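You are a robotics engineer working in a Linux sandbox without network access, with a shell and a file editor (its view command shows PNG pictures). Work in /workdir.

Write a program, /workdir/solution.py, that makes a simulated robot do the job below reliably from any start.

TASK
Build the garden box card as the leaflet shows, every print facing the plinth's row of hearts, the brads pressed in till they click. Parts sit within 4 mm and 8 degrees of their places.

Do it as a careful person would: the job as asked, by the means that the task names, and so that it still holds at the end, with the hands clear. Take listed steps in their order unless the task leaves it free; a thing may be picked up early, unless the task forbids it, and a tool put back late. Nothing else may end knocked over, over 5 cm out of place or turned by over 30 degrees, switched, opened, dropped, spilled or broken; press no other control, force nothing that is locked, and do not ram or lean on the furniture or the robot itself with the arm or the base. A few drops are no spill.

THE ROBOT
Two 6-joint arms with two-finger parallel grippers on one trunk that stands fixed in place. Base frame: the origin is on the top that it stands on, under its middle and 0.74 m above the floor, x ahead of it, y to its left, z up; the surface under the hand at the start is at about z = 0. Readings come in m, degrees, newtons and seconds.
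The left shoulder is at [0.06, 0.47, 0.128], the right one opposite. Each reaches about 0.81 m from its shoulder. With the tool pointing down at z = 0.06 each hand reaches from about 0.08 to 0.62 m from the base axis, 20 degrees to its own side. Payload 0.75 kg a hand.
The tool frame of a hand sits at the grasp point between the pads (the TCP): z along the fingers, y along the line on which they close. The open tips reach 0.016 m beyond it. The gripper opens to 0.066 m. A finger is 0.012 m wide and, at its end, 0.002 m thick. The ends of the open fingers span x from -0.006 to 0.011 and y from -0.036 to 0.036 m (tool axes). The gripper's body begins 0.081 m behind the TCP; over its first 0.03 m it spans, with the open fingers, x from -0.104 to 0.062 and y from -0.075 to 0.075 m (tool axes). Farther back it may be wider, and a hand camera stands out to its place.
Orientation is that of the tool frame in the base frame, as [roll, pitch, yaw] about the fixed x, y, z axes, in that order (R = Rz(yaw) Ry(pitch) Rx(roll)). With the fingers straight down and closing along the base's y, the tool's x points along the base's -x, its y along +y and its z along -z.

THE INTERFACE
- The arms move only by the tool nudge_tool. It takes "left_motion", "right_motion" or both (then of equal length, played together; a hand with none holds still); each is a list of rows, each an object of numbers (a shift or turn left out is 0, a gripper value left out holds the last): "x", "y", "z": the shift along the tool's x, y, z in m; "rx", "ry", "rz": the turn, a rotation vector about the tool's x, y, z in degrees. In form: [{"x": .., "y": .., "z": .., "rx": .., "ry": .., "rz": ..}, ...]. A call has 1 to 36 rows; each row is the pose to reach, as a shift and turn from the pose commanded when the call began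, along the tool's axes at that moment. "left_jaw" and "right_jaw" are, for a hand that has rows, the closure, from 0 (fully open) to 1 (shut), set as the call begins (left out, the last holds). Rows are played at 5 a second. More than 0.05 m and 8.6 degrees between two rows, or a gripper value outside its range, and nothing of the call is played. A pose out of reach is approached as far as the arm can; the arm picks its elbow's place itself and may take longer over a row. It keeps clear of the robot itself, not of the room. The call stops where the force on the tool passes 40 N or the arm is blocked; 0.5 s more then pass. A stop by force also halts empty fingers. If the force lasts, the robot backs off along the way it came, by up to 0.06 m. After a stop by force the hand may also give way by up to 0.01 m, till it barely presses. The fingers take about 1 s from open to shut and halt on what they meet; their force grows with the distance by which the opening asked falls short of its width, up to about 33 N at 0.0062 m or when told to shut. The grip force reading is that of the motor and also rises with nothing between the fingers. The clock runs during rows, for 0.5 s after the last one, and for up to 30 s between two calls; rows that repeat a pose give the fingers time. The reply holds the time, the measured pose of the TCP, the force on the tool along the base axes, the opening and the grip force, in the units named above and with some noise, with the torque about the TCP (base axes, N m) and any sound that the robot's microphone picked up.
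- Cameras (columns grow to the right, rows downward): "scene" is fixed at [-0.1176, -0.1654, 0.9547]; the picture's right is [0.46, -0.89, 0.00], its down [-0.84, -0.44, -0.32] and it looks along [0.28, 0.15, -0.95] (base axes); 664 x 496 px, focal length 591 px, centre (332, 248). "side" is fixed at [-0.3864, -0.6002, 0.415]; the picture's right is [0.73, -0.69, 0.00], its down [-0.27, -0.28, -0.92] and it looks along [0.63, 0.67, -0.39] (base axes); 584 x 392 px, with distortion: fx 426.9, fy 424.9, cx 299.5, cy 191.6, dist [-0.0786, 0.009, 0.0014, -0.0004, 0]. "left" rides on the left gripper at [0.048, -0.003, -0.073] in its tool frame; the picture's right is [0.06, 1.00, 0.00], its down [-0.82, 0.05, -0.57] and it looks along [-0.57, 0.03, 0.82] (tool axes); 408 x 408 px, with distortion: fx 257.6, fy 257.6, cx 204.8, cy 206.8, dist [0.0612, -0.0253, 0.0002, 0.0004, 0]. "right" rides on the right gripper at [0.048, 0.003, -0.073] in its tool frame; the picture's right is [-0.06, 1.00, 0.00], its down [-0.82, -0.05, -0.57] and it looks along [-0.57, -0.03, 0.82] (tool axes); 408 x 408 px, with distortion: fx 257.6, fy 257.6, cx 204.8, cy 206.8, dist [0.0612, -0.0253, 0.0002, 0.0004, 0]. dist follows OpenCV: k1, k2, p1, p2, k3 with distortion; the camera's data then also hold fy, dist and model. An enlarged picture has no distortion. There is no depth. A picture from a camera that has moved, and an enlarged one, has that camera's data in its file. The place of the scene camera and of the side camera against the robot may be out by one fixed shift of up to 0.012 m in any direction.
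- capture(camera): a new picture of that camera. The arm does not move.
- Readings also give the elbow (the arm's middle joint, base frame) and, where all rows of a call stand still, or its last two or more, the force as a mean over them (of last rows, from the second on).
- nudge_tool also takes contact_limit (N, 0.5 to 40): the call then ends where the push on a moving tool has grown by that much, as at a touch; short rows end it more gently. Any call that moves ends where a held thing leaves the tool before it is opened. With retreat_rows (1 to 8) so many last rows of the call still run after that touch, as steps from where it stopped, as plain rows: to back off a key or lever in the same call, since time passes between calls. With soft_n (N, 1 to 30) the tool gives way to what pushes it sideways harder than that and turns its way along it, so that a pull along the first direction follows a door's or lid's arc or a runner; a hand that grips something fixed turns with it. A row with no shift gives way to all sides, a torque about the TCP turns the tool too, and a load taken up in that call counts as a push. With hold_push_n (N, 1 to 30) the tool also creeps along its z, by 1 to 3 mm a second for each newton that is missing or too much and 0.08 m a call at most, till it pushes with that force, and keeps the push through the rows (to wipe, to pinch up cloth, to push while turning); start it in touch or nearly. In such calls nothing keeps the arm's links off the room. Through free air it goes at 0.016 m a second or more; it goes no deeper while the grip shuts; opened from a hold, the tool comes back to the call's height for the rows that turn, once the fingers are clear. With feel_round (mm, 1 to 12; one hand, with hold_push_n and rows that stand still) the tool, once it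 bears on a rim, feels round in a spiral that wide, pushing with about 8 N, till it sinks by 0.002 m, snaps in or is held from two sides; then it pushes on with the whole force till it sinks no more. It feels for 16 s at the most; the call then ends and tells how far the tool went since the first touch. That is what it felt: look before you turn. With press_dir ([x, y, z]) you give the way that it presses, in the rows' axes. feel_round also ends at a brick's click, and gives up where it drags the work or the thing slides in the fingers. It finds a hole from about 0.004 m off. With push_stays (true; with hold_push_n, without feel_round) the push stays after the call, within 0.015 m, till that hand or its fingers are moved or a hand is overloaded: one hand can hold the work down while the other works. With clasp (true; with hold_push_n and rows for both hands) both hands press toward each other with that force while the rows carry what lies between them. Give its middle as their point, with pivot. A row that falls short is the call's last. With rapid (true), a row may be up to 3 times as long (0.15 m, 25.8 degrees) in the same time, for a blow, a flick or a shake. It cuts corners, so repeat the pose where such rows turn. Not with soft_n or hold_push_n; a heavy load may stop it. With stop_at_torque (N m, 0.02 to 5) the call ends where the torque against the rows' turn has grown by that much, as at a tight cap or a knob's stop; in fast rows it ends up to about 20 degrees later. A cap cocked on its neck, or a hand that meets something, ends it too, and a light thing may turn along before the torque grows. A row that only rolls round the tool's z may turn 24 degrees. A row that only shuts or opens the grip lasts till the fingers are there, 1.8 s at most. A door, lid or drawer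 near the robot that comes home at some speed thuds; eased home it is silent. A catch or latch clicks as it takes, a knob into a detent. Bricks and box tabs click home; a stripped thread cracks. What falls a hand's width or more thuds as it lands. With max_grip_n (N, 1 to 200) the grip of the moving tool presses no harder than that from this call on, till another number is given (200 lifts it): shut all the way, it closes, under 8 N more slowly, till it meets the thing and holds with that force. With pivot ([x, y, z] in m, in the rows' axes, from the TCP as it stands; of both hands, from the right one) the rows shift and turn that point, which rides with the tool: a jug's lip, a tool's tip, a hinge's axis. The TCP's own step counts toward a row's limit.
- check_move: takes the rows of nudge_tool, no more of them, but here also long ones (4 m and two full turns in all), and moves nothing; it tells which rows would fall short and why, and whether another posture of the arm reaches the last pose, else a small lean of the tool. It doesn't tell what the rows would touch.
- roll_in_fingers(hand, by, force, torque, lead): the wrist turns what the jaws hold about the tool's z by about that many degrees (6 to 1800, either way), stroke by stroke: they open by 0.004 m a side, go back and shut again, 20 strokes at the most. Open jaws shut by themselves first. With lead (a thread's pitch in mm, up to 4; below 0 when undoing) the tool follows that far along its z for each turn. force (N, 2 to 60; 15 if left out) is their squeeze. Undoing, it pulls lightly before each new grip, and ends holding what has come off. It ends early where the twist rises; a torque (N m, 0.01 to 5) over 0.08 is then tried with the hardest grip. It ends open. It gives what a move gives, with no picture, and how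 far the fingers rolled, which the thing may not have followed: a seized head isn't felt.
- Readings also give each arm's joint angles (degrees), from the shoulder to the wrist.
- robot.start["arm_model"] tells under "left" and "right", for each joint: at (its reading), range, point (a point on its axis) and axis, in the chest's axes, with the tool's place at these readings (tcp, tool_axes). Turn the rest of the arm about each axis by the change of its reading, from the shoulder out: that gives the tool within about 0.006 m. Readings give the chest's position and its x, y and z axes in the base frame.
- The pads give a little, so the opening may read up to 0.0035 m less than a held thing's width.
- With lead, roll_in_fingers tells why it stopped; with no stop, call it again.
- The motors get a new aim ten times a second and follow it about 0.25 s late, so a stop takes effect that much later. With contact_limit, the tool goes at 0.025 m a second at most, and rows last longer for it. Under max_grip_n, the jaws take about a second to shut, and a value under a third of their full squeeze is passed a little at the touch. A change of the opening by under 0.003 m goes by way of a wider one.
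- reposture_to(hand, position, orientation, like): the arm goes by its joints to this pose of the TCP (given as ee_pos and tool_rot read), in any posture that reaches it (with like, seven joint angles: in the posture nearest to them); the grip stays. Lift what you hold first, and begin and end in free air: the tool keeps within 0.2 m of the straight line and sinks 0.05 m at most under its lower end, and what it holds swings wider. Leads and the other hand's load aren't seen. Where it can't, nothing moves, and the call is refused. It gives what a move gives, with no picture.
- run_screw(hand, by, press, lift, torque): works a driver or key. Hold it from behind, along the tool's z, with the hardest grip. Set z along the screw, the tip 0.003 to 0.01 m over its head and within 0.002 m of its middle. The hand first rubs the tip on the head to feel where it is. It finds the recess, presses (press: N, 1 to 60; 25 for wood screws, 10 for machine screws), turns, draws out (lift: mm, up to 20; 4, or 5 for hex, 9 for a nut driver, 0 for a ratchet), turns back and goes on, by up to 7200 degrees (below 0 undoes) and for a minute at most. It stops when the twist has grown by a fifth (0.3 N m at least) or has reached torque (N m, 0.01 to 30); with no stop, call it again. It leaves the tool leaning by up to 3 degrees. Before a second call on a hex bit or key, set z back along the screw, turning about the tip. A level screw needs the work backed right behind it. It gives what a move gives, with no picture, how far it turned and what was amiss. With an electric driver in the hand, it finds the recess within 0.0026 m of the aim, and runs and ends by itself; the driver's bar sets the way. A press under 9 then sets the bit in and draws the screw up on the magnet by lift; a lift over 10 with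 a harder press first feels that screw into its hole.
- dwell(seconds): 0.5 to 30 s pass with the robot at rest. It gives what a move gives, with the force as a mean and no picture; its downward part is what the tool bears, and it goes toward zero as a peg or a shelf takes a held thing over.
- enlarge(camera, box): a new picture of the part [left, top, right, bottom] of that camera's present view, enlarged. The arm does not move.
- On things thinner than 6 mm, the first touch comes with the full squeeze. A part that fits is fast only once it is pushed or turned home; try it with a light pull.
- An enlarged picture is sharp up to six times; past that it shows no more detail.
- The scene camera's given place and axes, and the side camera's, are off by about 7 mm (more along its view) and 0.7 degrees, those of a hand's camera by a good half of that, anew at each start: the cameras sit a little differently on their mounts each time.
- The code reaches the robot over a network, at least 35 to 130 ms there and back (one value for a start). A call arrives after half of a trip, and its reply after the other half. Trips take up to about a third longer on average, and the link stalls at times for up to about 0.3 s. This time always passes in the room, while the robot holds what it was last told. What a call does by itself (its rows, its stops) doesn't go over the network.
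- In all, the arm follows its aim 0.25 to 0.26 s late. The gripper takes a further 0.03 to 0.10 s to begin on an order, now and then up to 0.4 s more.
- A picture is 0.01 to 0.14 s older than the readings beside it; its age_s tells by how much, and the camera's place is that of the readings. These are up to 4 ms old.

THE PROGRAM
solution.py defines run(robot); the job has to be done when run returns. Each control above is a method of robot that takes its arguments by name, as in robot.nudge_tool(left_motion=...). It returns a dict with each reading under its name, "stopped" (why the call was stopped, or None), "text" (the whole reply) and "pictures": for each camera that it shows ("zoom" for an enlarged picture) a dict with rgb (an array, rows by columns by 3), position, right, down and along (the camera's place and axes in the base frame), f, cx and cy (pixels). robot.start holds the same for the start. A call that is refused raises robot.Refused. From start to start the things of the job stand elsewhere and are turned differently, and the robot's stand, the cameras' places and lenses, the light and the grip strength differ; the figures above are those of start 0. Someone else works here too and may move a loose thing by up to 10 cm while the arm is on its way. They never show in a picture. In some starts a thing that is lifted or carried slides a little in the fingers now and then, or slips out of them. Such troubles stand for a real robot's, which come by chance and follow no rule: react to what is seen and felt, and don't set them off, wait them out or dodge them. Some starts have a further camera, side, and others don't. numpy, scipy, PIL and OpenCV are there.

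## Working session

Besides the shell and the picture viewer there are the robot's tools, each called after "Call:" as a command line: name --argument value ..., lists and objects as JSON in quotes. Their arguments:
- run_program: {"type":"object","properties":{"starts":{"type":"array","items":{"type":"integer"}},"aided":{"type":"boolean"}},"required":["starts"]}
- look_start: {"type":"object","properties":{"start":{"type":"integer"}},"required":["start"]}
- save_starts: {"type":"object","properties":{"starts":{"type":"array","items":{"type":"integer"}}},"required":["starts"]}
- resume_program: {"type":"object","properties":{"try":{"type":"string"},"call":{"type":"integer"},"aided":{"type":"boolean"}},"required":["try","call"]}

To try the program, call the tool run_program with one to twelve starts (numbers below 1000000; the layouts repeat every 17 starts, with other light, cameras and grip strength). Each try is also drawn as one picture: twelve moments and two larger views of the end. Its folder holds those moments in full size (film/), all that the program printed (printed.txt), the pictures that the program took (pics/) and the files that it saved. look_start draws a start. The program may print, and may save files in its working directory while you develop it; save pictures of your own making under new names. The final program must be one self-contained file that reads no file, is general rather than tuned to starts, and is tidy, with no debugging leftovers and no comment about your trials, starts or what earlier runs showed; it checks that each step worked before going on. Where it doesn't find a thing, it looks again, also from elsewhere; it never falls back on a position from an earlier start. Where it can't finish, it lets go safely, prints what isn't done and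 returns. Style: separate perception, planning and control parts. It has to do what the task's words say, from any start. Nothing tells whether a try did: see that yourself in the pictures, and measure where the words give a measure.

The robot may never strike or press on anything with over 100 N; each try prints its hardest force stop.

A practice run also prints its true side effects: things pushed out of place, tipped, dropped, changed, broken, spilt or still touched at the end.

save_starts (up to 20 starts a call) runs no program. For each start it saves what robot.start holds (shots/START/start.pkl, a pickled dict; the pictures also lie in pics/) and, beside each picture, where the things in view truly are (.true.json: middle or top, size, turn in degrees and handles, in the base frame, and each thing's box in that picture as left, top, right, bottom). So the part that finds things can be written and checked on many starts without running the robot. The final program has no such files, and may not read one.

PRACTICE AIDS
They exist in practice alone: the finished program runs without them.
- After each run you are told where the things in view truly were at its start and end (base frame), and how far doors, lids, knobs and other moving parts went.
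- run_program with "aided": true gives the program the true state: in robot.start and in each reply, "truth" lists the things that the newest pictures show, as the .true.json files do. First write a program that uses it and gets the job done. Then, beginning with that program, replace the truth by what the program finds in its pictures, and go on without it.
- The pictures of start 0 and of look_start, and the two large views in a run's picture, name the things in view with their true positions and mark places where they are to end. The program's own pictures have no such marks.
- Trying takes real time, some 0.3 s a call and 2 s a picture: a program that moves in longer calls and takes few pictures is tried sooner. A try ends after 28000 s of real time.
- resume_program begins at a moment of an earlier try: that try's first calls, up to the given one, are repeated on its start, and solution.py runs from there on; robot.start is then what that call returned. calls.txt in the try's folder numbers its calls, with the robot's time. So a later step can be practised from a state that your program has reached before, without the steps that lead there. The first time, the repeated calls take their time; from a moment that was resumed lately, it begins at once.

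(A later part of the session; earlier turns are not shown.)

```bash
cd /workdir; cat src/h_job.py | sed -n 380,720p
```

```text
        world, brad = self.world, self.world.brads[0]
        for _ in range(8):
            distances = [norm(spot[:2] - WORK_PLACE[:2, 3]) for spot in world.spots]
            if min(distances, default=1) > WORK_RADIUS:
                return
            if self.lookout.inspect(brad, world.spots.pop(np.argmin(distances))):
                self.take_brad(brad, [])

    # ---- the cards

    def take_card(self, card):
        arm = self.arms["left" if card.name in RACK_SEATS["left"] else "right"]
        self.lookout.see_from(arm, card.parent, 170 * DEG * arm.hand.sign, 58 * DEG, 0.25)
        self.plans[card] = card_plan(arm.plan, card)
        self.grasp(arm, card, self.plans[card].grip, CardPlan.OPEN, 2 * MM)
        arm.withdraw(18 * MM)

    def pinch_card(self, arm, card, pinch):
        self.grasp(arm, card, pinch.grip, pinch.opening, pinch.width, -(card.pose() @ pinch.grip)[:3, 2])
        self.plans[card] = pinch.plan

    def pick_up(self, card):
        """Finds a card that has slipped out of the fingers and lifts it, unless it has fallen into its slot."""
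        world, home = self.world, PLINTH_SEATS[card.name]
        self.lookout.find_fallen(card)
        if self.is_home(card, home):
            return world.attach(card, world.plinth, home, World.STANDING)
        side, pinch = fallen_pinch([arm.plan for arm in self.arms.values()], card, self.missed)
        arm = self.arms[side]
        arm.other.park()
        try:
            self.pinch_card(arm, card, pinch)
        except Unreachable:
            raise Lost(card) from None
        arm.withdraw(30 * MM)
        world.track(arm.photograph(corners_of(card)), card)

    def hand_over(self, giver, card):
        """Passes a card that cannot be seated from its present grip to the other hand."""
        taker = giver.other
        taker.park()
        meeting = HandOver(giver.plan, taker.plan, card)
        giver.travel(meeting.posture)
        self.world.track(giver.photograph(corners_of(card)), card)
        self.pinch_card(taker, card, meeting.pinch)
        giver.set_gap(giver.hand.gap + 10 * MM)
        giver.move([giver.hand.pose() @ shift(z=-0.04)], 5 * MM)
        self.world.track(giver.photograph(corners_of(card)), card, (0, 3))
        giver.park()

    def tab_offset(self, card):
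        """How far the lower edge of a card's tab is along, above and across the bottom of its slot."""
        return self.offset(card, self.plans[card].seat, (0, -TAB_DEPTH, 0))[:3]

    def card_goal(self, card, height, along=0.0, across=0.0):
        plan = self.plans[card]
        place = over_seat(plan.seat @ shift(along, 0, across), height, plan.lean)
        return self.world.plinth.pose() @ place @ inv(card.value)

    def try_slot(self, arm, card, watch, aside):
        """Lines the tab up above its slot and pushes it down; returns where the tab is then seen.

        The hand bends under the push, so nothing else is learnt from that picture.
        """
        world, plinth, plan, half = self.world, self.world.plinth, self.plans[card], (card.shape.tab / 2 - 2) * MM
        arm.move([self.card_goal(card, TAB_DEPTH + 8 * MM)], 8 * MM)
        watch.measure(plinth)
        self.lookout.glance(arm, plinth, card)
        tab = apply(card.value, [(-half, -TAB_DEPTH, 0), (half, -TAB_DEPTH, 0)])
        arm.move([self.card_goal(card, TAB_DEPTH + 3 * MM, *aside)], 3 * MM, hold=0)
        arm.settle(self.card_goal(card, TAB_DEPTH + 2 * MM, *aside), (0.7, 1.2, 0.5), tab,
                   (plinth.pose() @ plan.seat)[:3, :3], tries=6)
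        arm.push(self.card_goal(card, max(plan.early - 1 * MM, 6 * MM), *aside))
        if plan.early < 6 * MM and self.tab_offset(card)[1] < 10.5 * MM:
            arm.push(self.card_goal(card, plan.early or -1 * MM, *aside))
        world.touched(plinth, card)
        with world.belief.tentatively():
            watch.measure(plinth)
            return self.tab_offset(card)

    def seat_card(self, arm, card):
        world, plinth, plan = self.world, self.world.plinth, self.plans[card]
        outward = 0.02 * (np.sign(plan.seat[:2, 3] @ plan.seat[:2, 2]) if card.name in WALLS else 1)
        entry = self.card_goal(card, TAB_DEPTH, 0, outward)
        goals = [self.card_goal(card, 0), arm.plan.clear_above(entry, arm.hand.gap, 0.02)]
        watch = Watch(self.lookout, arm, card, goals, apply(plinth.pose(), plan.seat[:3, 3] / 2 + 0.02 * UP),
                      heading(plinth.pose()) - (90 - 48 * arm.hand.sign) * DEG, 38 * DEG, 0.3)
        arm.approach(self.card_goal(card, TAB_DEPTH, 0, outward), None, 0.02)
        for aside in self.SEARCH:
            along, height, across = self.try_slot(arm, card, watch, aside)
            if height < max(8 * MM, plan.early + 2.5 * MM) and max(abs(along), abs(across)) < 3 * MM:
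                break
            arm.move([raised(arm.hand.pose(), TAB_DEPTH + 4 * MM - height)], 3 * MM, touching=True, hold=0)
        else:
            raise Trouble("the " + card.name + " does not go into its slot")
        drop = max(height, 0) / 2
        arm.set_gap(CardPlan.RELEASED)
        world.attach(card, plinth, PLINTH_SEATS[card.name] @ shift(y=drop),
                     World.STANDING + spread((0, drop / MM, 0), (0, 0, 1)))
        arm.withdraw(18 * MM)
        watch.look()

    def is_home(self, part, home, distance=2.5 * MM, angle=5 * DEG):
        offset = abs(self.offset(part, home))
        return not self.world.holder(part) and offset[:3].max() < distance and offset[3:].max() < angle

    def build_card(self, card):
        for _ in range(8):
            hand = self.world.holder(card)
            if not hand:
                self.take_card(card) if card.parent else self.pick_up(card)
            elif self.plans[card]:
                self.seat_card(self.arms[hand.side], card)
            else:
                self.hand_over(self.arms[hand.side], card)
            if self.is_home(card, PLINTH_SEATS[card.name]):
                return
        raise Trouble("the " + card.name + " does not sit right")

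    # ---- the roof

    def roof_heights(self):
        """How high the roof's two ends are above their places."""
        return apply(inv(self.world.plinth.pose() @ ROOF_ON_WALLS) @ self.world.roof.pose(), ROOF_SLOTS)[:, 2]

    def roof_sits(self):
        return self.is_home(self.world.roof, ROOF_ON_WALLS) and self.roof_heights().max() < 4 * MM

    def watch_roof(self, arm, grip):
        home = self.world.plinth.pose() @ ROOF_ON_WALLS
        return Watch(self.lookout, arm, self.world.roof, [home @ grip, raised(home @ grip, 0.04)],
                     home[:3, 3] - 0.02 * UP, heading(home) - (90 - 25 * arm.hand.sign) * DEG, 35 * DEG, 0.24)

    def thread_roof(self, arm, watch):
        """Lowers the roof over the walls' tabs. If the walls lean differently, the one that leans more comes first."""
        world, roof = self.world, self.world.roof
        for aside in np.tile([0, 0, 0, 0.6, -0.6, 0, 1.2, -1.2], 3) * MM:
            threaded, leans = self.roof_heights() < 6.5 * MM, (wall_tabs(world) - ROOF_SLOTS)[:, 0]
            if threaded.all():
                return
            end = np.argmax(abs(leans) - threaded)
            other_height = 4 if threaded.any() else 12 if np.ptp(leans) < 0.7 * MM else 21

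            def goal():
                return over_walls(world, end, 12 * MM, other_height * MM, aside) @ inv(roof.value)

            arm.move([goal()], 3 * MM, touching=True)
            watch.measure(world.plinth, corners_of(roof))
            arm.settle(goal(), (0.35, 1.0, 1.8), apply(roof.value, ROOF_SLOTS[end:end + 1]), roof.pose()[:3, :3])
            arm.dip(self.roof_heights()[end] - (4.5 if threaded.any() else 3) * MM)
            world.touched(roof)
            watch.measure(world.plinth, corners_of(roof))
        raise Trouble("the roof does not go over the walls' tabs")

    def rest_roof(self, arm, watch):
        """Sets the walls upright by the roof, and lets go of it."""
        world, roof = self.world, self.world.roof
        home = world.plinth.pose() @ ROOF_ON_WALLS
        arm.settle(raised(home, 1.5 * MM) @ inv(roof.value), (0.5, 1.0, 1.2), apply(roof.value, ROOF_SLOTS),
                   home[:3, :3])
        arm.move([raised(home, -0.5 * MM) @ inv(roof.value)], 1 * MM, touching=True)
        arm.set_gap(62 * MM)
        world.attach(roof, world.plinth, ROOF_ON_WALLS, spread((2, 1, 1), (0.5, 0.5, 0.5)))
        arm.withdraw(12 * MM)
        watch.look()

    def build_roof(self):
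        world, arm, roof = self.world, self.arms["right"], self.world.roof
        for _ in range(4):
            if self.roof_sits():
                return
            if not world.holder(roof):
                on_walls = roof.parent is world.plinth
                if on_walls:
                    arm.other.park()
                if roof.parent:
                    self.lookout.see_from(arm, roof.parent, -170 * DEG, (38 if on_walls else 58) * DEG, 0.25)
                else:
                    self.lookout.find_fallen(roof)
                if self.roof_sits():
                    return
                swing, grip = roof_grip(arm.plan, self.missed)
                world.attach(roof, roof.parent, roof.value @ turn(z=swing), world.play(roof))
                self.grasp(arm, roof, grip, MAX_GAP, 52 * MM)
                if not on_walls:
                    arm.withdraw(12 * MM)
            watch = self.watch_roof(arm, inv(roof.value))
            if norm(self.offset(roof, ROOF_ON_WALLS)[:3]) > 0.015:
                arm.approach(over_walls(world, 0, 13 * MM, 13 * MM) @ inv(roof.value), None, 0.012)
                self.lookout.glance(arm, world.plinth, roof)
            watch.measure(world.plinth)
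            self.thread_roof(arm, watch)
            self.rest_roof(arm, watch)
        raise Trouble("the roof does not sit right")

    # ---- the brads

    def take_brad(self, brad, holes):
        """Lifts a brad, and sets it down again unless it can go into a hole from this grip."""
        world = self.world
        plan = self.plans[brad] = BradPlan([arm.plan for arm in self.arms.values()], brad, holes, self.missed)
        arm = self.arms[plan.side]
        arm.other.park()
        brad.attach(None, plan.source, world.play(brad) + spread(0.3, 1))
        self.grasp(arm, brad, plan.grip, BradPlan.OPEN, 18 * MM)
        arm.withdraw(12 * MM)
        if plan.seat is None:
            goal = plan.rest @ inv(brad.value)
            arm.approach(goal, None, 0.015)
            arm.settle(raised(goal, 3 * MM), (2, 2, 1))
            arm.move([goal], 1 * MM, touching=True)
            arm.set_gap(BradPlan.OPEN, rows=6)
            world.attach(brad, None, plan.rest, spread(1, 1))
            world.lose(brad)
            arm.withdraw(20 * MM)

    def brad_goal(self, brad, height):
        return raised(self.world.roof.pose() @ self.plans[brad].seat, height) @ inv(brad.value)

    def try_hole(self, arm, brad, watch):
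        """Lines the pin up above its hole and brings it down; tells whether it is both felt and seen to be in.

        The roof sways under the pin, so nothing else is learnt from that picture.
        """
        world, roof = self.world, self.world.roof
        around = apply(roof.pose(), self.plans[brad].seat[:3, 3]) + block((-0.025, 0.025), (-0.025, 0.025), (0, 0.02))
        arm.move([self.brad_goal(brad, PIN + 5 * MM)], 3 * MM, touching=True)
        watch.measure(roof, around)
        arm.settle(self.brad_goal(brad, PIN + 3 * MM), (0.5, 0.5, 1.5), apply(brad.value, [-PIN * UP]))
        short = arm.insert(self.brad_goal(brad, 2 * MM))
        world.touched(roof, brad)
        with world.belief.tentatively():
            self.lookout.see(watch.arm, roof, brad, around)
            return short < 3.5 * MM and apply(inv(roof.pose()) @ brad.pose(), -PIN * UP)[2] < -2.5 * MM

    def seat_brad(self, arm, brad):
        world, roof, seat_pose, clicks = self.world, self.world.roof, self.plans[brad].seat, self.world.clicks
        watch = Watch(self.lookout, arm, brad, [self.brad_goal(brad, 0), self.brad_goal(brad, 0.04)],
                      apply(roof.pose(), seat_pose[:3, 3]), -130 * DEG * arm.hand.sign, 24 * DEG, 0.2)
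        arm.approach(self.brad_goal(brad, PIN), None, 0.015)
        self.lookout.glance(arm, roof, brad)
        for _ in range(8):
            if self.try_hole(arm, brad, watch) or world.clicks > clicks:
                break
            world.allow_move(roof, 2)
        else:
            raise Trouble("a brad does not go into its hole")
        for depth in (0, 1.5, 3, 5, 8, 12, 18):
            if world.clicks == clicks:
                arm.move([self.brad_goal(brad, -depth * MM)], 1.5 * MM, touching=True, hold=2)
        if world.clicks == clicks:
            raise Trouble("a brad does not click")
        world.attach(brad, roof, seat_pose, spread((0.4, 0.4, 0.5), (2, 2, 0)))
        with world.belief.tentatively():
            watch.look()
            sway = self.offset(roof, ROOF_ON_WALLS)[0]
        axes = world.plinth.pose()[:3, :3]
        arm.settle(shift(*-axes[:, 0] * sway) @ arm.hand.pose(), (0.9, 2, 2), axes=axes, tries=4)
        arm.set_gap(BradPlan.RELEASED)
        arm.withdraw(14 * MM)
        watch.look()

    def build_brad(self, brad):
        world = self.world
        holes = [x for x in BRAD_HOLES if all(abs(other.value[0, 3] - x) > 0.01 for other in world.load(world.roof))]
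        for _ in range(5):
            if brad.parent is world.roof:
                return self.build_roof()
            if not world.holder(brad):
                self.lookout.find_brad(brad)
                self.take_brad(brad, holes)
            if world.holder(brad):
                self.seat_brad(self.arms[self.plans[brad].side], brad)
        raise Trouble("a brad cannot be brought into its hole")

    # ---- the end

    def check_all(self):
        """Looks at the finished card from both sides, and measures every part afresh."""
        world, plinth = self.world, self.world.plinth
        homes = {card: PLINTH_SEATS[name] for name, card in world.cards.items()} | {world.roof: ROOF_ON_WALLS}
        for part in homes:
            world.belief.loosen(part, spread(0.6, 0.4))
        for arm in self.arms.values():
            arm.other.park()
            self.lookout.see_from(arm, plinth, heading(plinth.pose()) - (90 + 50 * arm.hand.sign) * DEG, 35 * DEG, 0.27)
        amiss = [part.name for part, home in homes.items() if not self.is_home(part, home, 3.5 * MM, 7 * DEG)]
        if amiss:
            raise Trouble("out of place: " + ", ".join(amiss))

    def let_go(self):
        """Sets down whatever the hands hold, and takes them away."""
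        for arm in self.arms.values():
            for part in self.world.load(arm.hand.tool):
                with suppress(Exception):
                    arm.withdraw(18 * MM)
                    goal = resting_place(arm.plan)
                    arm.approach(goal, None, 0.02)
                    arm.move([goal], 1.5 * MM, touching=True)
                part.parent = None
            with suppress(Exception):
                arm.set_gap(min(arm.hand.gap + 8 * MM, MAX_GAP))
                arm.withdraw(20 * MM)
        for arm in self.arms.values():
            with suppress(Exception):
                arm.park()

    def steps(self):
        world = self.world
        yield "finding the things", self.lookout.survey
        for arm in self.arms.values():
            yield "calibrating the " + arm.side + " arm", lambda arm=arm: self.insist(self.lookout.calibrate, arm)
        yield "turning the plinth", lambda: self.insist(self.face_plinth)
        for name in PLINTH_SEATS:
            yield name, lambda name=name: self.insist(self.build_card, world.cards[name])
        yield "roof", lambda: self.insist(self.build_roof)
        for brad in world.brads:
            yield brad.name, lambda brad=brad: self.insist(self.build_brad, brad)
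        yield "checking the card", lambda: self.insist(self.check_all)
        yield "clearing the hands", self.lookout.park


def run(robot):
    builder = Builder(robot)
    steps = list(builder.steps())
    for index, (name, step) in enumerate(steps):
        try:
            step()
        except Exception as trouble:
            builder.let_go()
            print("Stopped:", trouble)
            print("Not done:", ", ".join(name for name, _ in steps[index:-1]))
            return
    print("The box card is built.")
```

```bash
cd /workdir; cat src/f_plan.py src/d3_fallen.py src/d2_brads.py
```

```text
def hull_points(corners, spacing=12 * MM):
    """Points along all short connections of a convex piece's corners."""
    points = [corners]
    for a, b in itertools.combinations(corners, 2):
        if np.isclose(a, b, atol=11 * MM).sum() >= 2 or abs(a[2] - b[2]) > 40 * MM > 2 * norm((a - b)[:2]) - 25 * MM:
            points.append(np.linspace(a, b, int(norm(b - a) / spacing) + 2)[1:-1])
    return np.vstack(points)


def tool_axes(yaw, tilt=0.0):
    """A tool that points down with its camera side toward `yaw`, and leans that way by `tilt`."""
    return turn(z=yaw) @ turn(x=np.pi) @ turn(y=-tilt)


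def at_tips(pose):
    """The tool pose that puts the middle of the fingertips at the given pose."""
    return pose @ shift(x=-3 * MM, z=-TIP)


class Boxes:
    """Boxes, each given as a pose with the lowest and the highest corner in it."""

    def __init__(self, boxes):
        into = np.array([inv(pose) for pose, _, _ in boxes])
        low, high = (np.array([box[k] for box in boxes], float) for k in (1, 2))
        self.turns, self.shifts = into[:, :3, :3].transpose(0, 2, 1), (into[:, :3, 3] - (low + high) / 2)[:, None]
        self.halves = ((high - low) / 2)[:, None]

    def distances(self, points):
        outside = abs(points @ self.turns + self.shifts) - self.halves
        return (norm(np.maximum(outside, 0), axis=2) + np.minimum(outside.max(2), 0)).min(0)


class Obstacles(Boxes):
    """Boxes that one arm has to keep away from, and the points of that arm that are tested."""

    def __init__(self, world, hand, gap=None, ignore=(), other_angles=None, alone=False):
        self.hand = hand
        other = next(h for h in world.hands.values() if h is not hand)
        own_load = world.load(hand.tool)
        other_pose = raised(other.pose(other_angles), 10 if alone else 0)
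        boxes = [(np.eye(4), (-1, -1, -1), (1, 1, 0)),                          # table
                 (shift(z=0.08) @ turn(y=-16 * DEG), (-0.2, -0.024, 0), (0.022, 0.024, 0.6)),     # leaning post
                 (np.eye(4), (-0.4, -0.1, 0.48), (-0.02, 0.1, 0.8)),            # the head on it
                 (np.eye(4), (-0.036, -0.036, 0), (0.036, 0.036, 0.1))]
        for yaw in np.arange(8) * np.pi / 8:                     # its foot, with the margin that the robot keeps
            boxes.append((turn(z=yaw), (-0.056, -0.011, 0), (0.056, 0.011, 0.05)))
        for h in (hand, other):                                  # the arms' feet
            x, y, _ = h.kinematics.points[1]
            for yaw in (0, 45 * DEG):
                boxes.append((flat(x, y, 0, yaw), (-0.1, -0.04, 0), (0.1, 0.04, 0.02)))
                boxes.append((flat(x, y, 0, yaw), (-0.04, -0.1, 0), (0.04, 0.1, 0.02)))
            boxes.append((shift(x, y), (-0.06, -0.06, 0), (0.06, 0.06, 0.16)))
            boxes.append((shift(0.37, 0.57 * h.sign), (-0.125, -0.125, 0), (0.125, 0.125, 0.06)))    # a tray
        boxes += [(shift(*spot), np.full(3, -11 * MM), np.full(3, 11 * MM)) for spot in world.spots]
        for thing in world.belief.frames:
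            shape = getattr(thing, "shape", None)
            if shape is not None and shape.outline is not None and thing not in own_load and thing not in ignore:
                pose = other_pose @ thing.value if thing.parent is other.tool else thing.pose()
                boxes.append((pose, *shape.bounds()))
        super().__init__(boxes + [(other_pose, piece.min(0), piece.max(0)) for piece in hand_slices(other.gap)])
        self.other_links = self.links(other, other.angles if other_angles is None else other_angles)[1] + 10 * alone
        self.points = np.vstack([hull_points(piece) for piece in hand_hulls(hand.gap if gap is None else gap)]
                                + [apply(thing.value, thing.shape.rows[::4, :3]) for thing in own_load])

    @staticmethod
    def links(hand, angles):
        pose, _, joints = hand.kinematics.forward(angles + hand.joints.value)
        return pose, np.linspace(joints[2], joints[4], 7)

    def clearance(self, angles, tips=0.0):
        """The least free distance round the arm. With `tips`, the fingertips may come so much lower, and the
        hand's body has to keep so much farther off."""
        pose, links = self.links(self.hand, angles)
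        points = apply(pose, self.points) + tips * (self.points[:, 2:] > -10 * MM) * UP
        gaps = self.distances(np.r_[points, links])
        to_other = norm(np.r_[points[::4], links][:, None] - self.other_links, axis=2).min(1)
        return min((gaps[:len(points)] - tips * (self.points[:, 2] < -70 * MM)).min(), gaps[len(points):].min() - 0.04,
                   to_other[:-len(links)].min() - 0.045, to_other[-len(links):].min() - 0.09)


class Planner:
    """Postures, straight paths and free routes of one arm."""

    LEEWAY = 9 * DEG     # a motion under way may come so much nearer to the limits than a plan may

    def __init__(self, world, hand):
        self.world, self.hand = world, hand
        self.random = np.random.default_rng(0)
        self.way_in = []         # postures along the last route, which may also lead back out

    def allowed(self, angles, leeway=0.0):
        """Within the joint limits, clear of the wrist's dead point, and with the elbow over the bench."""
        low, high = self.hand.kinematics.limits.T
        elbow = self.hand.kinematics.forward(angles)[2][2]
        return np.minimum(angles - low, high - angles).min() > 5 * DEG - leeway and angles[2] < 152 * DEG + leeway \
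            and angles[4] > 12 * DEG - leeway / 2 and abs(elbow[1]) < 0.61 + 0.1 * leeway

    def solve(self, pose, near=None, leeway=0.0):
        hand = self.hand
        near = np.zeros(6) if near is None else near
        angles = hand.kinematics.inverse(pose @ inv(hand.tool.value), near) - hand.joints.value
        if not self.allowed(angles, leeway):
            raise Unreachable("no allowed posture")
        return np.clip(angles, *(hand.kinematics.limits + (1.5 * DEG, -1.5 * DEG)).T)

    def postures(self, poses):
        """The postures for all of the poses, or none if one of them cannot be reached."""
        try:
            return [self.solve(pose) for pose in poses]
        except Unreachable:
            return []

    def mean_strain(self, postures):
        return np.mean([self.strain(angles) for angles in postures])

    def strain(self, angles):
        """How awkward a posture is: nearly stretched, tightly folded, or close to a wrist limit."""
        degrees = np.degrees(angles)
        return (max(0, 65 - degrees[2]) / 12) ** 2 + (max(0, degrees[2] - 135) / 8) ** 2 \
            + (max(0, 30 - degrees[4]) / 10) ** 2 + (max(0, degrees[4] - 105) / 10) ** 2 \
            + (max(0, abs(degrees[3]) - 70) / 30) ** 2 + (max(0, abs(degrees[5]) - 130) / 25) ** 2

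    def line(self, poses, step, start=None, leeway=LEEWAY):
        """Postures along straight lines through the poses, at most `step` apart."""
        path = [self.hand.angles if start is None else start]
        here = self.hand.pose(path[0])
        for goal in poses:
            move = pose_twist(inv(here) @ goal)
            count = int(max(norm(move[:3]) / step, norm(move[3:]) / min(6 * DEG, 15 * step))) + 1
            for k in range(count):
                path.append(self.solve(between(here, goal, (k + 1) / count), path[-1], leeway))
                if abs(path[-1] - path[-2]).max() > 45 * DEG:
                    raise Unreachable("the wrist would have to swing round")
            here = goal
        return path[1:]

    def spaced(self, a, b):
        ends = [self.hand.pose(angles) for angles in (a, b)]
        count = int(max(norm(ends[0][:3, 3] - ends[1][:3, 3]) / 0.028, abs(b - a).max() / (6 * DEG))) + 1
        return list(np.linspace(a, b, count + 1)[1:])

    def ways_out(self, angles):
        """Postures a little above and behind the given one."""
        pose, found = self.hand.pose(angles), []
        steps = [(0, 0, z) for z in (0.04, 0.09, 0.14, 0.19)] + [(0, -0.06, 0.04), (0, 0.06, 0.04), (0.04, 0, 0.16)]
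        for option in [shift(*step) @ pose for step in steps] + [pose @ shift(z=z) for z in (-0.05, -0.1)]:
            try:
                found.append(self.solve(option, angles, self.LEEWAY / 3))
            except Unreachable:
                pass
        return found

    def clear_above(self, pose, gap, least):
        """The lowest pose straight above the given one from which the hand can travel freely."""
        obstacles, found = Obstacles(self.world, self.hand, gap, alone=True), raised(pose, least)
        for height in np.arange(least, 0.13, 0.01):
            try:
                clearance = obstacles.clearance(self.solve(raised(pose, height), leeway=self.LEEWAY / 3))
            except Unreachable:
                break
            found = raised(pose, height)
            if clearance > 12 * MM:
                break
        return found

    def route(self, goal, gap, margin=14 * MM):
        """Postures that lead from the present one to the goal without touching anything."""
        start = self.hand.angles
        obstacles = Obstacles(self.world, self.hand, gap)
        ends = [(angles, min(margin, obstacles.clearance(angles) - 1.5 * MM)) for angles in (start, goal)]
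        if ends[1][1] < -1 * MM:
            raise Unreachable("something is in the way at the goal")

        def free(angles):
            needed = min([margin] + [least + 0.05 * norm(angles - end) for end, least in ends])
            near_end = min(norm(angles - start), norm(angles - goal)) < 0.5
            return obstacles.clearance(angles) >= needed and (near_end or self.allowed(angles, self.LEEWAY / 3))

        nodes, known = [start, goal], {}
        for round_ in range(8):
            path = self.shortest(nodes, known, lambda a, b: all(free(q) for q in self.halved(a, b)))
            if path:
                self.way_in = [angles for a, b in zip(path, path[1:]) for angles in self.spaced(a, b)]
                return self.way_in
            if round_ == 0:
                fresh = self.ways_out(start) + self.ways_out(goal)
            elif round_ == 1:
                fresh = self.way_in[::-1][:24:2]
            else:
                fresh = [start + (goal - start) * self.random.random() + np.radians((0, -8, -8, 0, -8, 0))
                         + self.random.normal(size=6) * np.radians((12, 12, 14, 15, 22, 25)) for _ in range(25)]
            nodes += [angles for angles in fresh if free(angles)]
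        raise Unreachable("no free route")

    def halved(self, a, b):
        """Postures between two others, the middle ones first."""
        count = 2 * len(self.spaced(a, b))
        return [a + (b - a) * k / count for k in sorted(range(1, count), key=lambda k: -(k & -k))]

    @staticmethod
    def shortest(nodes, known, connected):
        """The shortest way from the first node to the second; connections are tested only when needed."""
        weighed = np.array(nodes) * (1.5, 1.5, 1.2, 0.5, 0.7, 0.4)
        while True:
            lengths = norm(weighed[:, None] - weighed, axis=2) + 0.05
            for pair, is_open in known.items():
                if not is_open:
                    lengths[pair] = lengths[pair[::-1]] = 0
            previous = dijkstra(lengths, indices=0, return_predecessors=True)[1]
            if previous[1] < 0:
                return None
            order = [1]
            while order[0] != 0:
                order.insert(0, previous[order[0]])
            for pair in zip(order, order[1:]):
                if pair not in known:
                    known[pair] = connected(nodes[pair[0]], nodes[pair[1]])
                if not known[pair]:
                    break
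            else:
                return [nodes[k] for k in order]

    def viewing_pose(self, target, azimuth, elevation, distance, roll=0.0, off_axis=18 * DEG):
        """The tool pose that shows the target beyond the fingertips, from the given direction."""
        aim = tool_axes(azimuth, 90 * DEG - elevation) @ turn(z=roll)
        axes = aim @ turn(y=off_axis)
        return rigid(axes[:3, :3], target - distance * aim[:3, 2] - axes[:3, :3] @ self.hand.camera.value[:3, 3])

    def views(self, target, azimuth, elevation, distance, other_postures=()):
        """Postures that show the target and leave room for the other arm, the best ones first."""
        scenes = [Obstacles(self.world, self.hand, MAX_GAP, other_angles=angles) for angles in (None, *other_postures)]
        used = set()
        for swings, steps_back in (((0, -15, 15, -30, 30), (0, -35, 45)),
                                   ((0, -25, 25, -50, 50, -75, 75), (0, 45, 90))):
            options = []
            for turned, lifted, farther, roll in itertools.product(swings, (0, 10, -8, 22), steps_back,
                                                                   (0, 45, -45, 90, -90)):
                try:
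                    angles = self.solve(self.viewing_pose(target, azimuth + turned * DEG, elevation + lifted * DEG,
                                                          distance + farther * MM, roll * DEG))
                except Unreachable:
                    continue
                cost = (turned / 15) ** 2 + (lifted / 10) ** 2 + (farther / 40) ** 2 + abs(roll) / 60
                options.append((cost + 0.5 * self.strain(angles), (turned, lifted), angles))
            for _, direction, angles in sorted(options, key=lambda option: option[0]):
                if direction not in used and all(obstacles.clearance(angles) > 20 * MM for obstacles in scenes):
                    used.add(direction)
                    yield angles
class FallenSearch:
    """Looks for a flat part that has fallen and may rest in any attitude, in several pictures at once."""

    # Rounds of refining: level of the edge maps, step in mm, and how many poses are kept.
    ROUNDS = ((2, 5, 400), (2, 4, 250), (1, 3, 160), (1, 3, 100), (1, 2, 60), (1, 2, 40), (0, 1.5, 30), (0, 1, 20),
              (0, 1, 20), (0, 0.5, 1))

    def __init__(self, world, part):
        self.world, self.part, self.views = world, part, []
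        self.random = np.random.default_rng(0)
        self.middle = part.shape.corners().mean(0)
        self.place = apply(part.pose(), self.middle) * (1, 1, 0)
        points, normals = along_outline(part.shape.outline, 1 * MM)
        pick = self.random.permutation(np.linspace(0, len(points) - 1, 64).astype(int))
        self.points, self.tangents = (in_space(vectors[pick]).astype(np.float32)
                                      for vectors in (points - self.middle[:2], normals[:, ::-1] * (1, -1)))

    def add(self, picture):
        """Keeps those edges of a picture that stand out and that no known thing explains."""
        screens, hulls = self.world.matcher.surroundings(picture, self.world.hands.values())
        weights = np.ones(picture.size[::-1])
        for pixel in Edges(picture, [thing for thing, _ in screens if thing is not self.part], screens, hulls).pixels:
            cv2.circle(weights, pixel.round().astype(int), 3, 0.3, -1)
        for mask, _ in hulls:
            weights[mask] = 0
        maps = [np.array([m - 0.8 * cv2.blur(m, (25, 25)) for m in (level[:16] + np.r_[level[16:], level[16:]]) / 2])
                for level in picture.edge_maps(0.1, weights)]
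        lens = np.c_[np.eye(3, 2) * picture.focal, np.r_[picture.centre + 1, 2]]
        self.views.append(((lens @ inv(picture.camera.pose())[:3]).astype(np.float32), maps))

    def scores(self, poses, level, count=64):
        """How well the outline lies on edges at each pose; those count most that all darken the same way."""
        total = 0
        for camera, maps in self.views:
            seen = (camera @ poses.astype(np.float32)).transpose(1, 0, 2)
            x, y, depth = seen[..., :3] @ self.points[:count].T + seen[..., 3:]
            dx, dy, dz = seen[..., :3] @ self.tangents[:count].T
            u, v = x / depth, y / depth
            bins = (np.arctan2(dy - v * dz, dx - u * dz) * (8 / np.pi) + 12.5).astype(np.int32)
            rows, columns = (w.clip(0, size - 1).astype(np.int32) for w, size in zip((v, u), maps[level].shape[1:]))
            total += np.maximum(*(maps[level][(bins + side) & 15, rows, columns].mean(1) for side in (0, 8)))
        return total

    def guesses(self, count, radius):
        """Random poses of the part's middle at rest: lying, propped up, on edge or anyhow."""
        random = self.random
        tilts = np.choose(random.choice(4, count, p=(0.2, 0.5, 0.15, 0.15)),
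                          [0, random.normal(0, 18 * DEG, count), np.pi / 2, random.uniform(0, np.pi / 2, count)])
        yaws, spins = random.uniform(0, 2 * np.pi, (2, count))
        turns = Rotation.from_euler("ZXZ", np.c_[yaws, tilts + np.pi * random.integers(0, 2, count), spins]).as_matrix()
        places = self.place + in_space(random.normal(0, radius, (count, 2)))
        points = self.points[:20] @ turns.transpose(0, 2, 1) + places[:, None]
        places[:, 2] = (self.world.level_at(points) - points[..., 2]).max(1) + 1 * MM
        return rigid(turns, places)

    def best(self):
        """The pose that explains the pictures best. With more pictures it is sought farther off."""
        batches = (self.guesses(10000, 0.025 + 0.007 * len(self.views)) for _ in range(50))
        poses = np.concatenate([batch[np.argsort(-self.scores(batch, 2, 28))[:12]] for batch in batches])
        for level, step, keep in self.ROUNDS:
            twists = self.random.normal(size=(30000, 6)) * spread(step, 2 * step)
            twists *= self.random.uniform(0, 1.5, (len(twists), 1))
            moves = rigid(Rotation.from_rotvec(twists[:, 3:]).as_matrix(), twists[:, :3])
            moves[:len(poses)] = np.eye(4)
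            tried = moves[:len(moves) // len(poses) * len(poses)].reshape(-1, len(poses), 4, 4)
            tried = poses @ tried
            scores = self.scores(tried.reshape(-1, 4, 4), level).reshape(-1, len(poses))
            order = np.argsort(-scores.max(0))[:keep]
            poses = tried[scores.argmax(0)[order], order]
        return poses[0] @ shift(*-self.middle)


def shows_print(world, picture, card):
    """Whether a card turns its print to the camera: every print has some green or some purple, and no back has."""
    contour = (card.shape.outline / MM).astype(np.float32)
    inside = [point for point in block(range(-64, 65, 2), range(-12, 116, 2), [0])
              if cv2.pointPolygonTest(contour, point[:2], True) > 1.9]
    points, eye = apply(card.pose(), np.array(inside) * MM), picture.camera.pose()[:3, 3]
    screens, hulls = world.matcher.surroundings(picture, world.hands.values())
    columns, rows = np.clip(picture.project(points), 0, picture.size - 1).round().astype(int).T
    hidden = np.any([Edges.behind(screen, pose, eye, points, screen is card) for screen, pose in screens]
                    + [mask[rows, columns] for mask, _ in hulls], axis=0)
    colours = cv2.GaussianBlur(picture.log, (0, 0), 0.4 * MM * picture.focal / norm(eye - points[0]))[rows, columns]
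    least, usual, most = np.quantile(colours[~hidden] @ (-0.5, 1, -0.5), (0.07, 0.5, 0.88))     # greenness
    return most > 0.2 or least < max(usual - 0.04, -0.08)
def pink_blobs(picture):
    """The patches of a picture that have the colour of a brad's head, as convex masks with their middles."""
    reddish, bluish = (picture.log[..., k] - picture.log[..., 1] for k in (0, 2))
    pink = ((reddish + bluish > 0.3) & (bluish > -0.08)).astype(np.uint8)
    labels = cv2.connectedComponents(cv2.morphologyEx(pink, cv2.MORPH_OPEN, np.ones((3, 3), np.uint8)))[1]
    blobs = []
    for label in np.flatnonzero(np.bincount(labels.ravel()) > 25)[1:]:
        patch = labels == label
        if 0.2 < np.median(reddish[patch]) < 0.74 and 0.05 < np.median(bluish[patch]) < 0.33:
            mask = filled(np.argwhere(patch)[:, ::-1], patch.shape)
            blobs.append((mask, np.argwhere(mask).mean(0)[::-1]))
    return blobs


def filled(pixels, size):
    hull = cv2.convexHull(np.round(pixels * 8).astype(np.int32))
    return cv2.fillConvexPoly(np.zeros(size, np.uint8), hull, 1, shift=3) > 0


def brad_spots(world, picture):
    """The places in a picture where something of a brad's colour and size lies loose, the likeliest first."""
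    eye, spots = picture.camera.pose()[:3, 3], []
    screens = [(thing, thing.pose()) for thing in (world.leaflet, *world.cards.values())]
    taken = [brad.pose()[:3, 3] for brad in world.brads if brad.parent]
    for mask, middle in pink_blobs(picture):
        place = picture.on_level(middle, BOARD_TOP + 9 * MM)[0]
        place = picture.on_level(middle, world.level_at(place) + 11 * MM)[0]
        size = 2 * np.sqrt(mask.sum() / np.pi) * norm(place - eye) / picture.focal
        known = any(Edges.behind(thing, pose, eye, place[None], False)[0] for thing, pose in screens) \
            or any(norm(np.cross(unit(place - eye), other - eye)) < 15 * MM for other in taken)
        if 11 * MM < size < 34 * MM and -0.1 < place[0] < 0.5 and abs(place[1]) < 0.47 and not known:
            spots.append((abs(size - 19 * MM), place))
    return [place for _, place in sorted(spots, key=lambda spot: spot[0])]


class BradSighting:
    """A brad in one close picture, with how well each way of resting explains its colours."""

    ATTITUDES = [(UPRIGHT, 0), (UPTURNED, 0)] + [(tilt, azimuth * DEG) for tilt in (LEANING, LYING)
                                                 for azimuth in range(0, 360, 10)]
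    PIN_POINTS, HEAD_POINTS = (np.array([(radius * np.cos(angle), radius * np.sin(angle), z) for radius, z in rings
                                         for angle in np.arange(32) * np.pi / 16]) * MM
                               for rings in (BRAD_RINGS[1:4], BRAD_RINGS[4:7]))

    def __init__(self, picture, mask, middle, level):
        self.picture, self.pink, self.middle, self.level = picture, mask, middle, level
        self.brass = picture.log[..., 0] - picture.log[..., 2]
        self.poses = [self.placed(*attitude) for attitude in self.ATTITUDES]
        self.scores = np.array([self.score(pose) for pose in self.poses])

    def placed(self, tilt, azimuth):
        """The brad at rest in this attitude, with the middle of its head's outline on that of the patch."""
        height, aim = apply(brad_at_rest(0, 0, self.level, tilt, azimuth), 4.5 * MM * UP)[2], self.middle
        for _ in range(2):
            pose = brad_at_rest(*self.picture.on_level(aim, height)[0, :2], self.level, tilt, azimuth)
            pixels = self.picture.project(apply(pose, self.HEAD_POINTS))
            moments = cv2.moments(cv2.convexHull(pixels.astype(np.float32)))
            aim = aim + self.middle - np.array([moments["m10"], moments["m01"]]) / moments["m00"]
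        return pose

    def score(self, pose):
        head, pin = (filled(self.picture.project(apply(pose, points * 0.975)), self.pink.shape)
                     for points in (self.HEAD_POINTS, self.PIN_POINTS))
        overlap = (head & self.pink).sum() / max((head | self.pink).sum(), 1)
        if apply(inv(pose), self.picture.camera.pose()[:3, 3])[2] > 0:
            pin &= ~head
        if pin.sum() < 0.01 * head.sum():
            return overlap
        around = (cv2.dilate(pin.astype(np.uint8), np.ones((11, 11), np.uint8)) > 0) & ~pin
        yellower = np.median(self.brass[pin]) - np.median(self.brass[around])
        return overlap + pin.sum() / head.sum() * np.clip(yellower / 0.2 - 1, -1, 1)


def sight_brad(world, picture, spot):
    """The sighting of the pink thing nearest to a spot, if it has the shape of a brad."""
    blobs = [(norm(picture.on_level(middle, spot[2])[0] - spot), mask, middle) for mask, middle in pink_blobs(picture)
             if mask.sum() > 600]
    if blobs:
        distance, mask, middle = min(blobs, key=lambda blob: blob[0])
        sighting = BradSighting(picture, mask, middle, world.level_at(picture.on_level(middle, spot[2])[0]))
        if distance < 0.03 and sighting.scores.max() > 0.8:
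            return sighting
    return None
```

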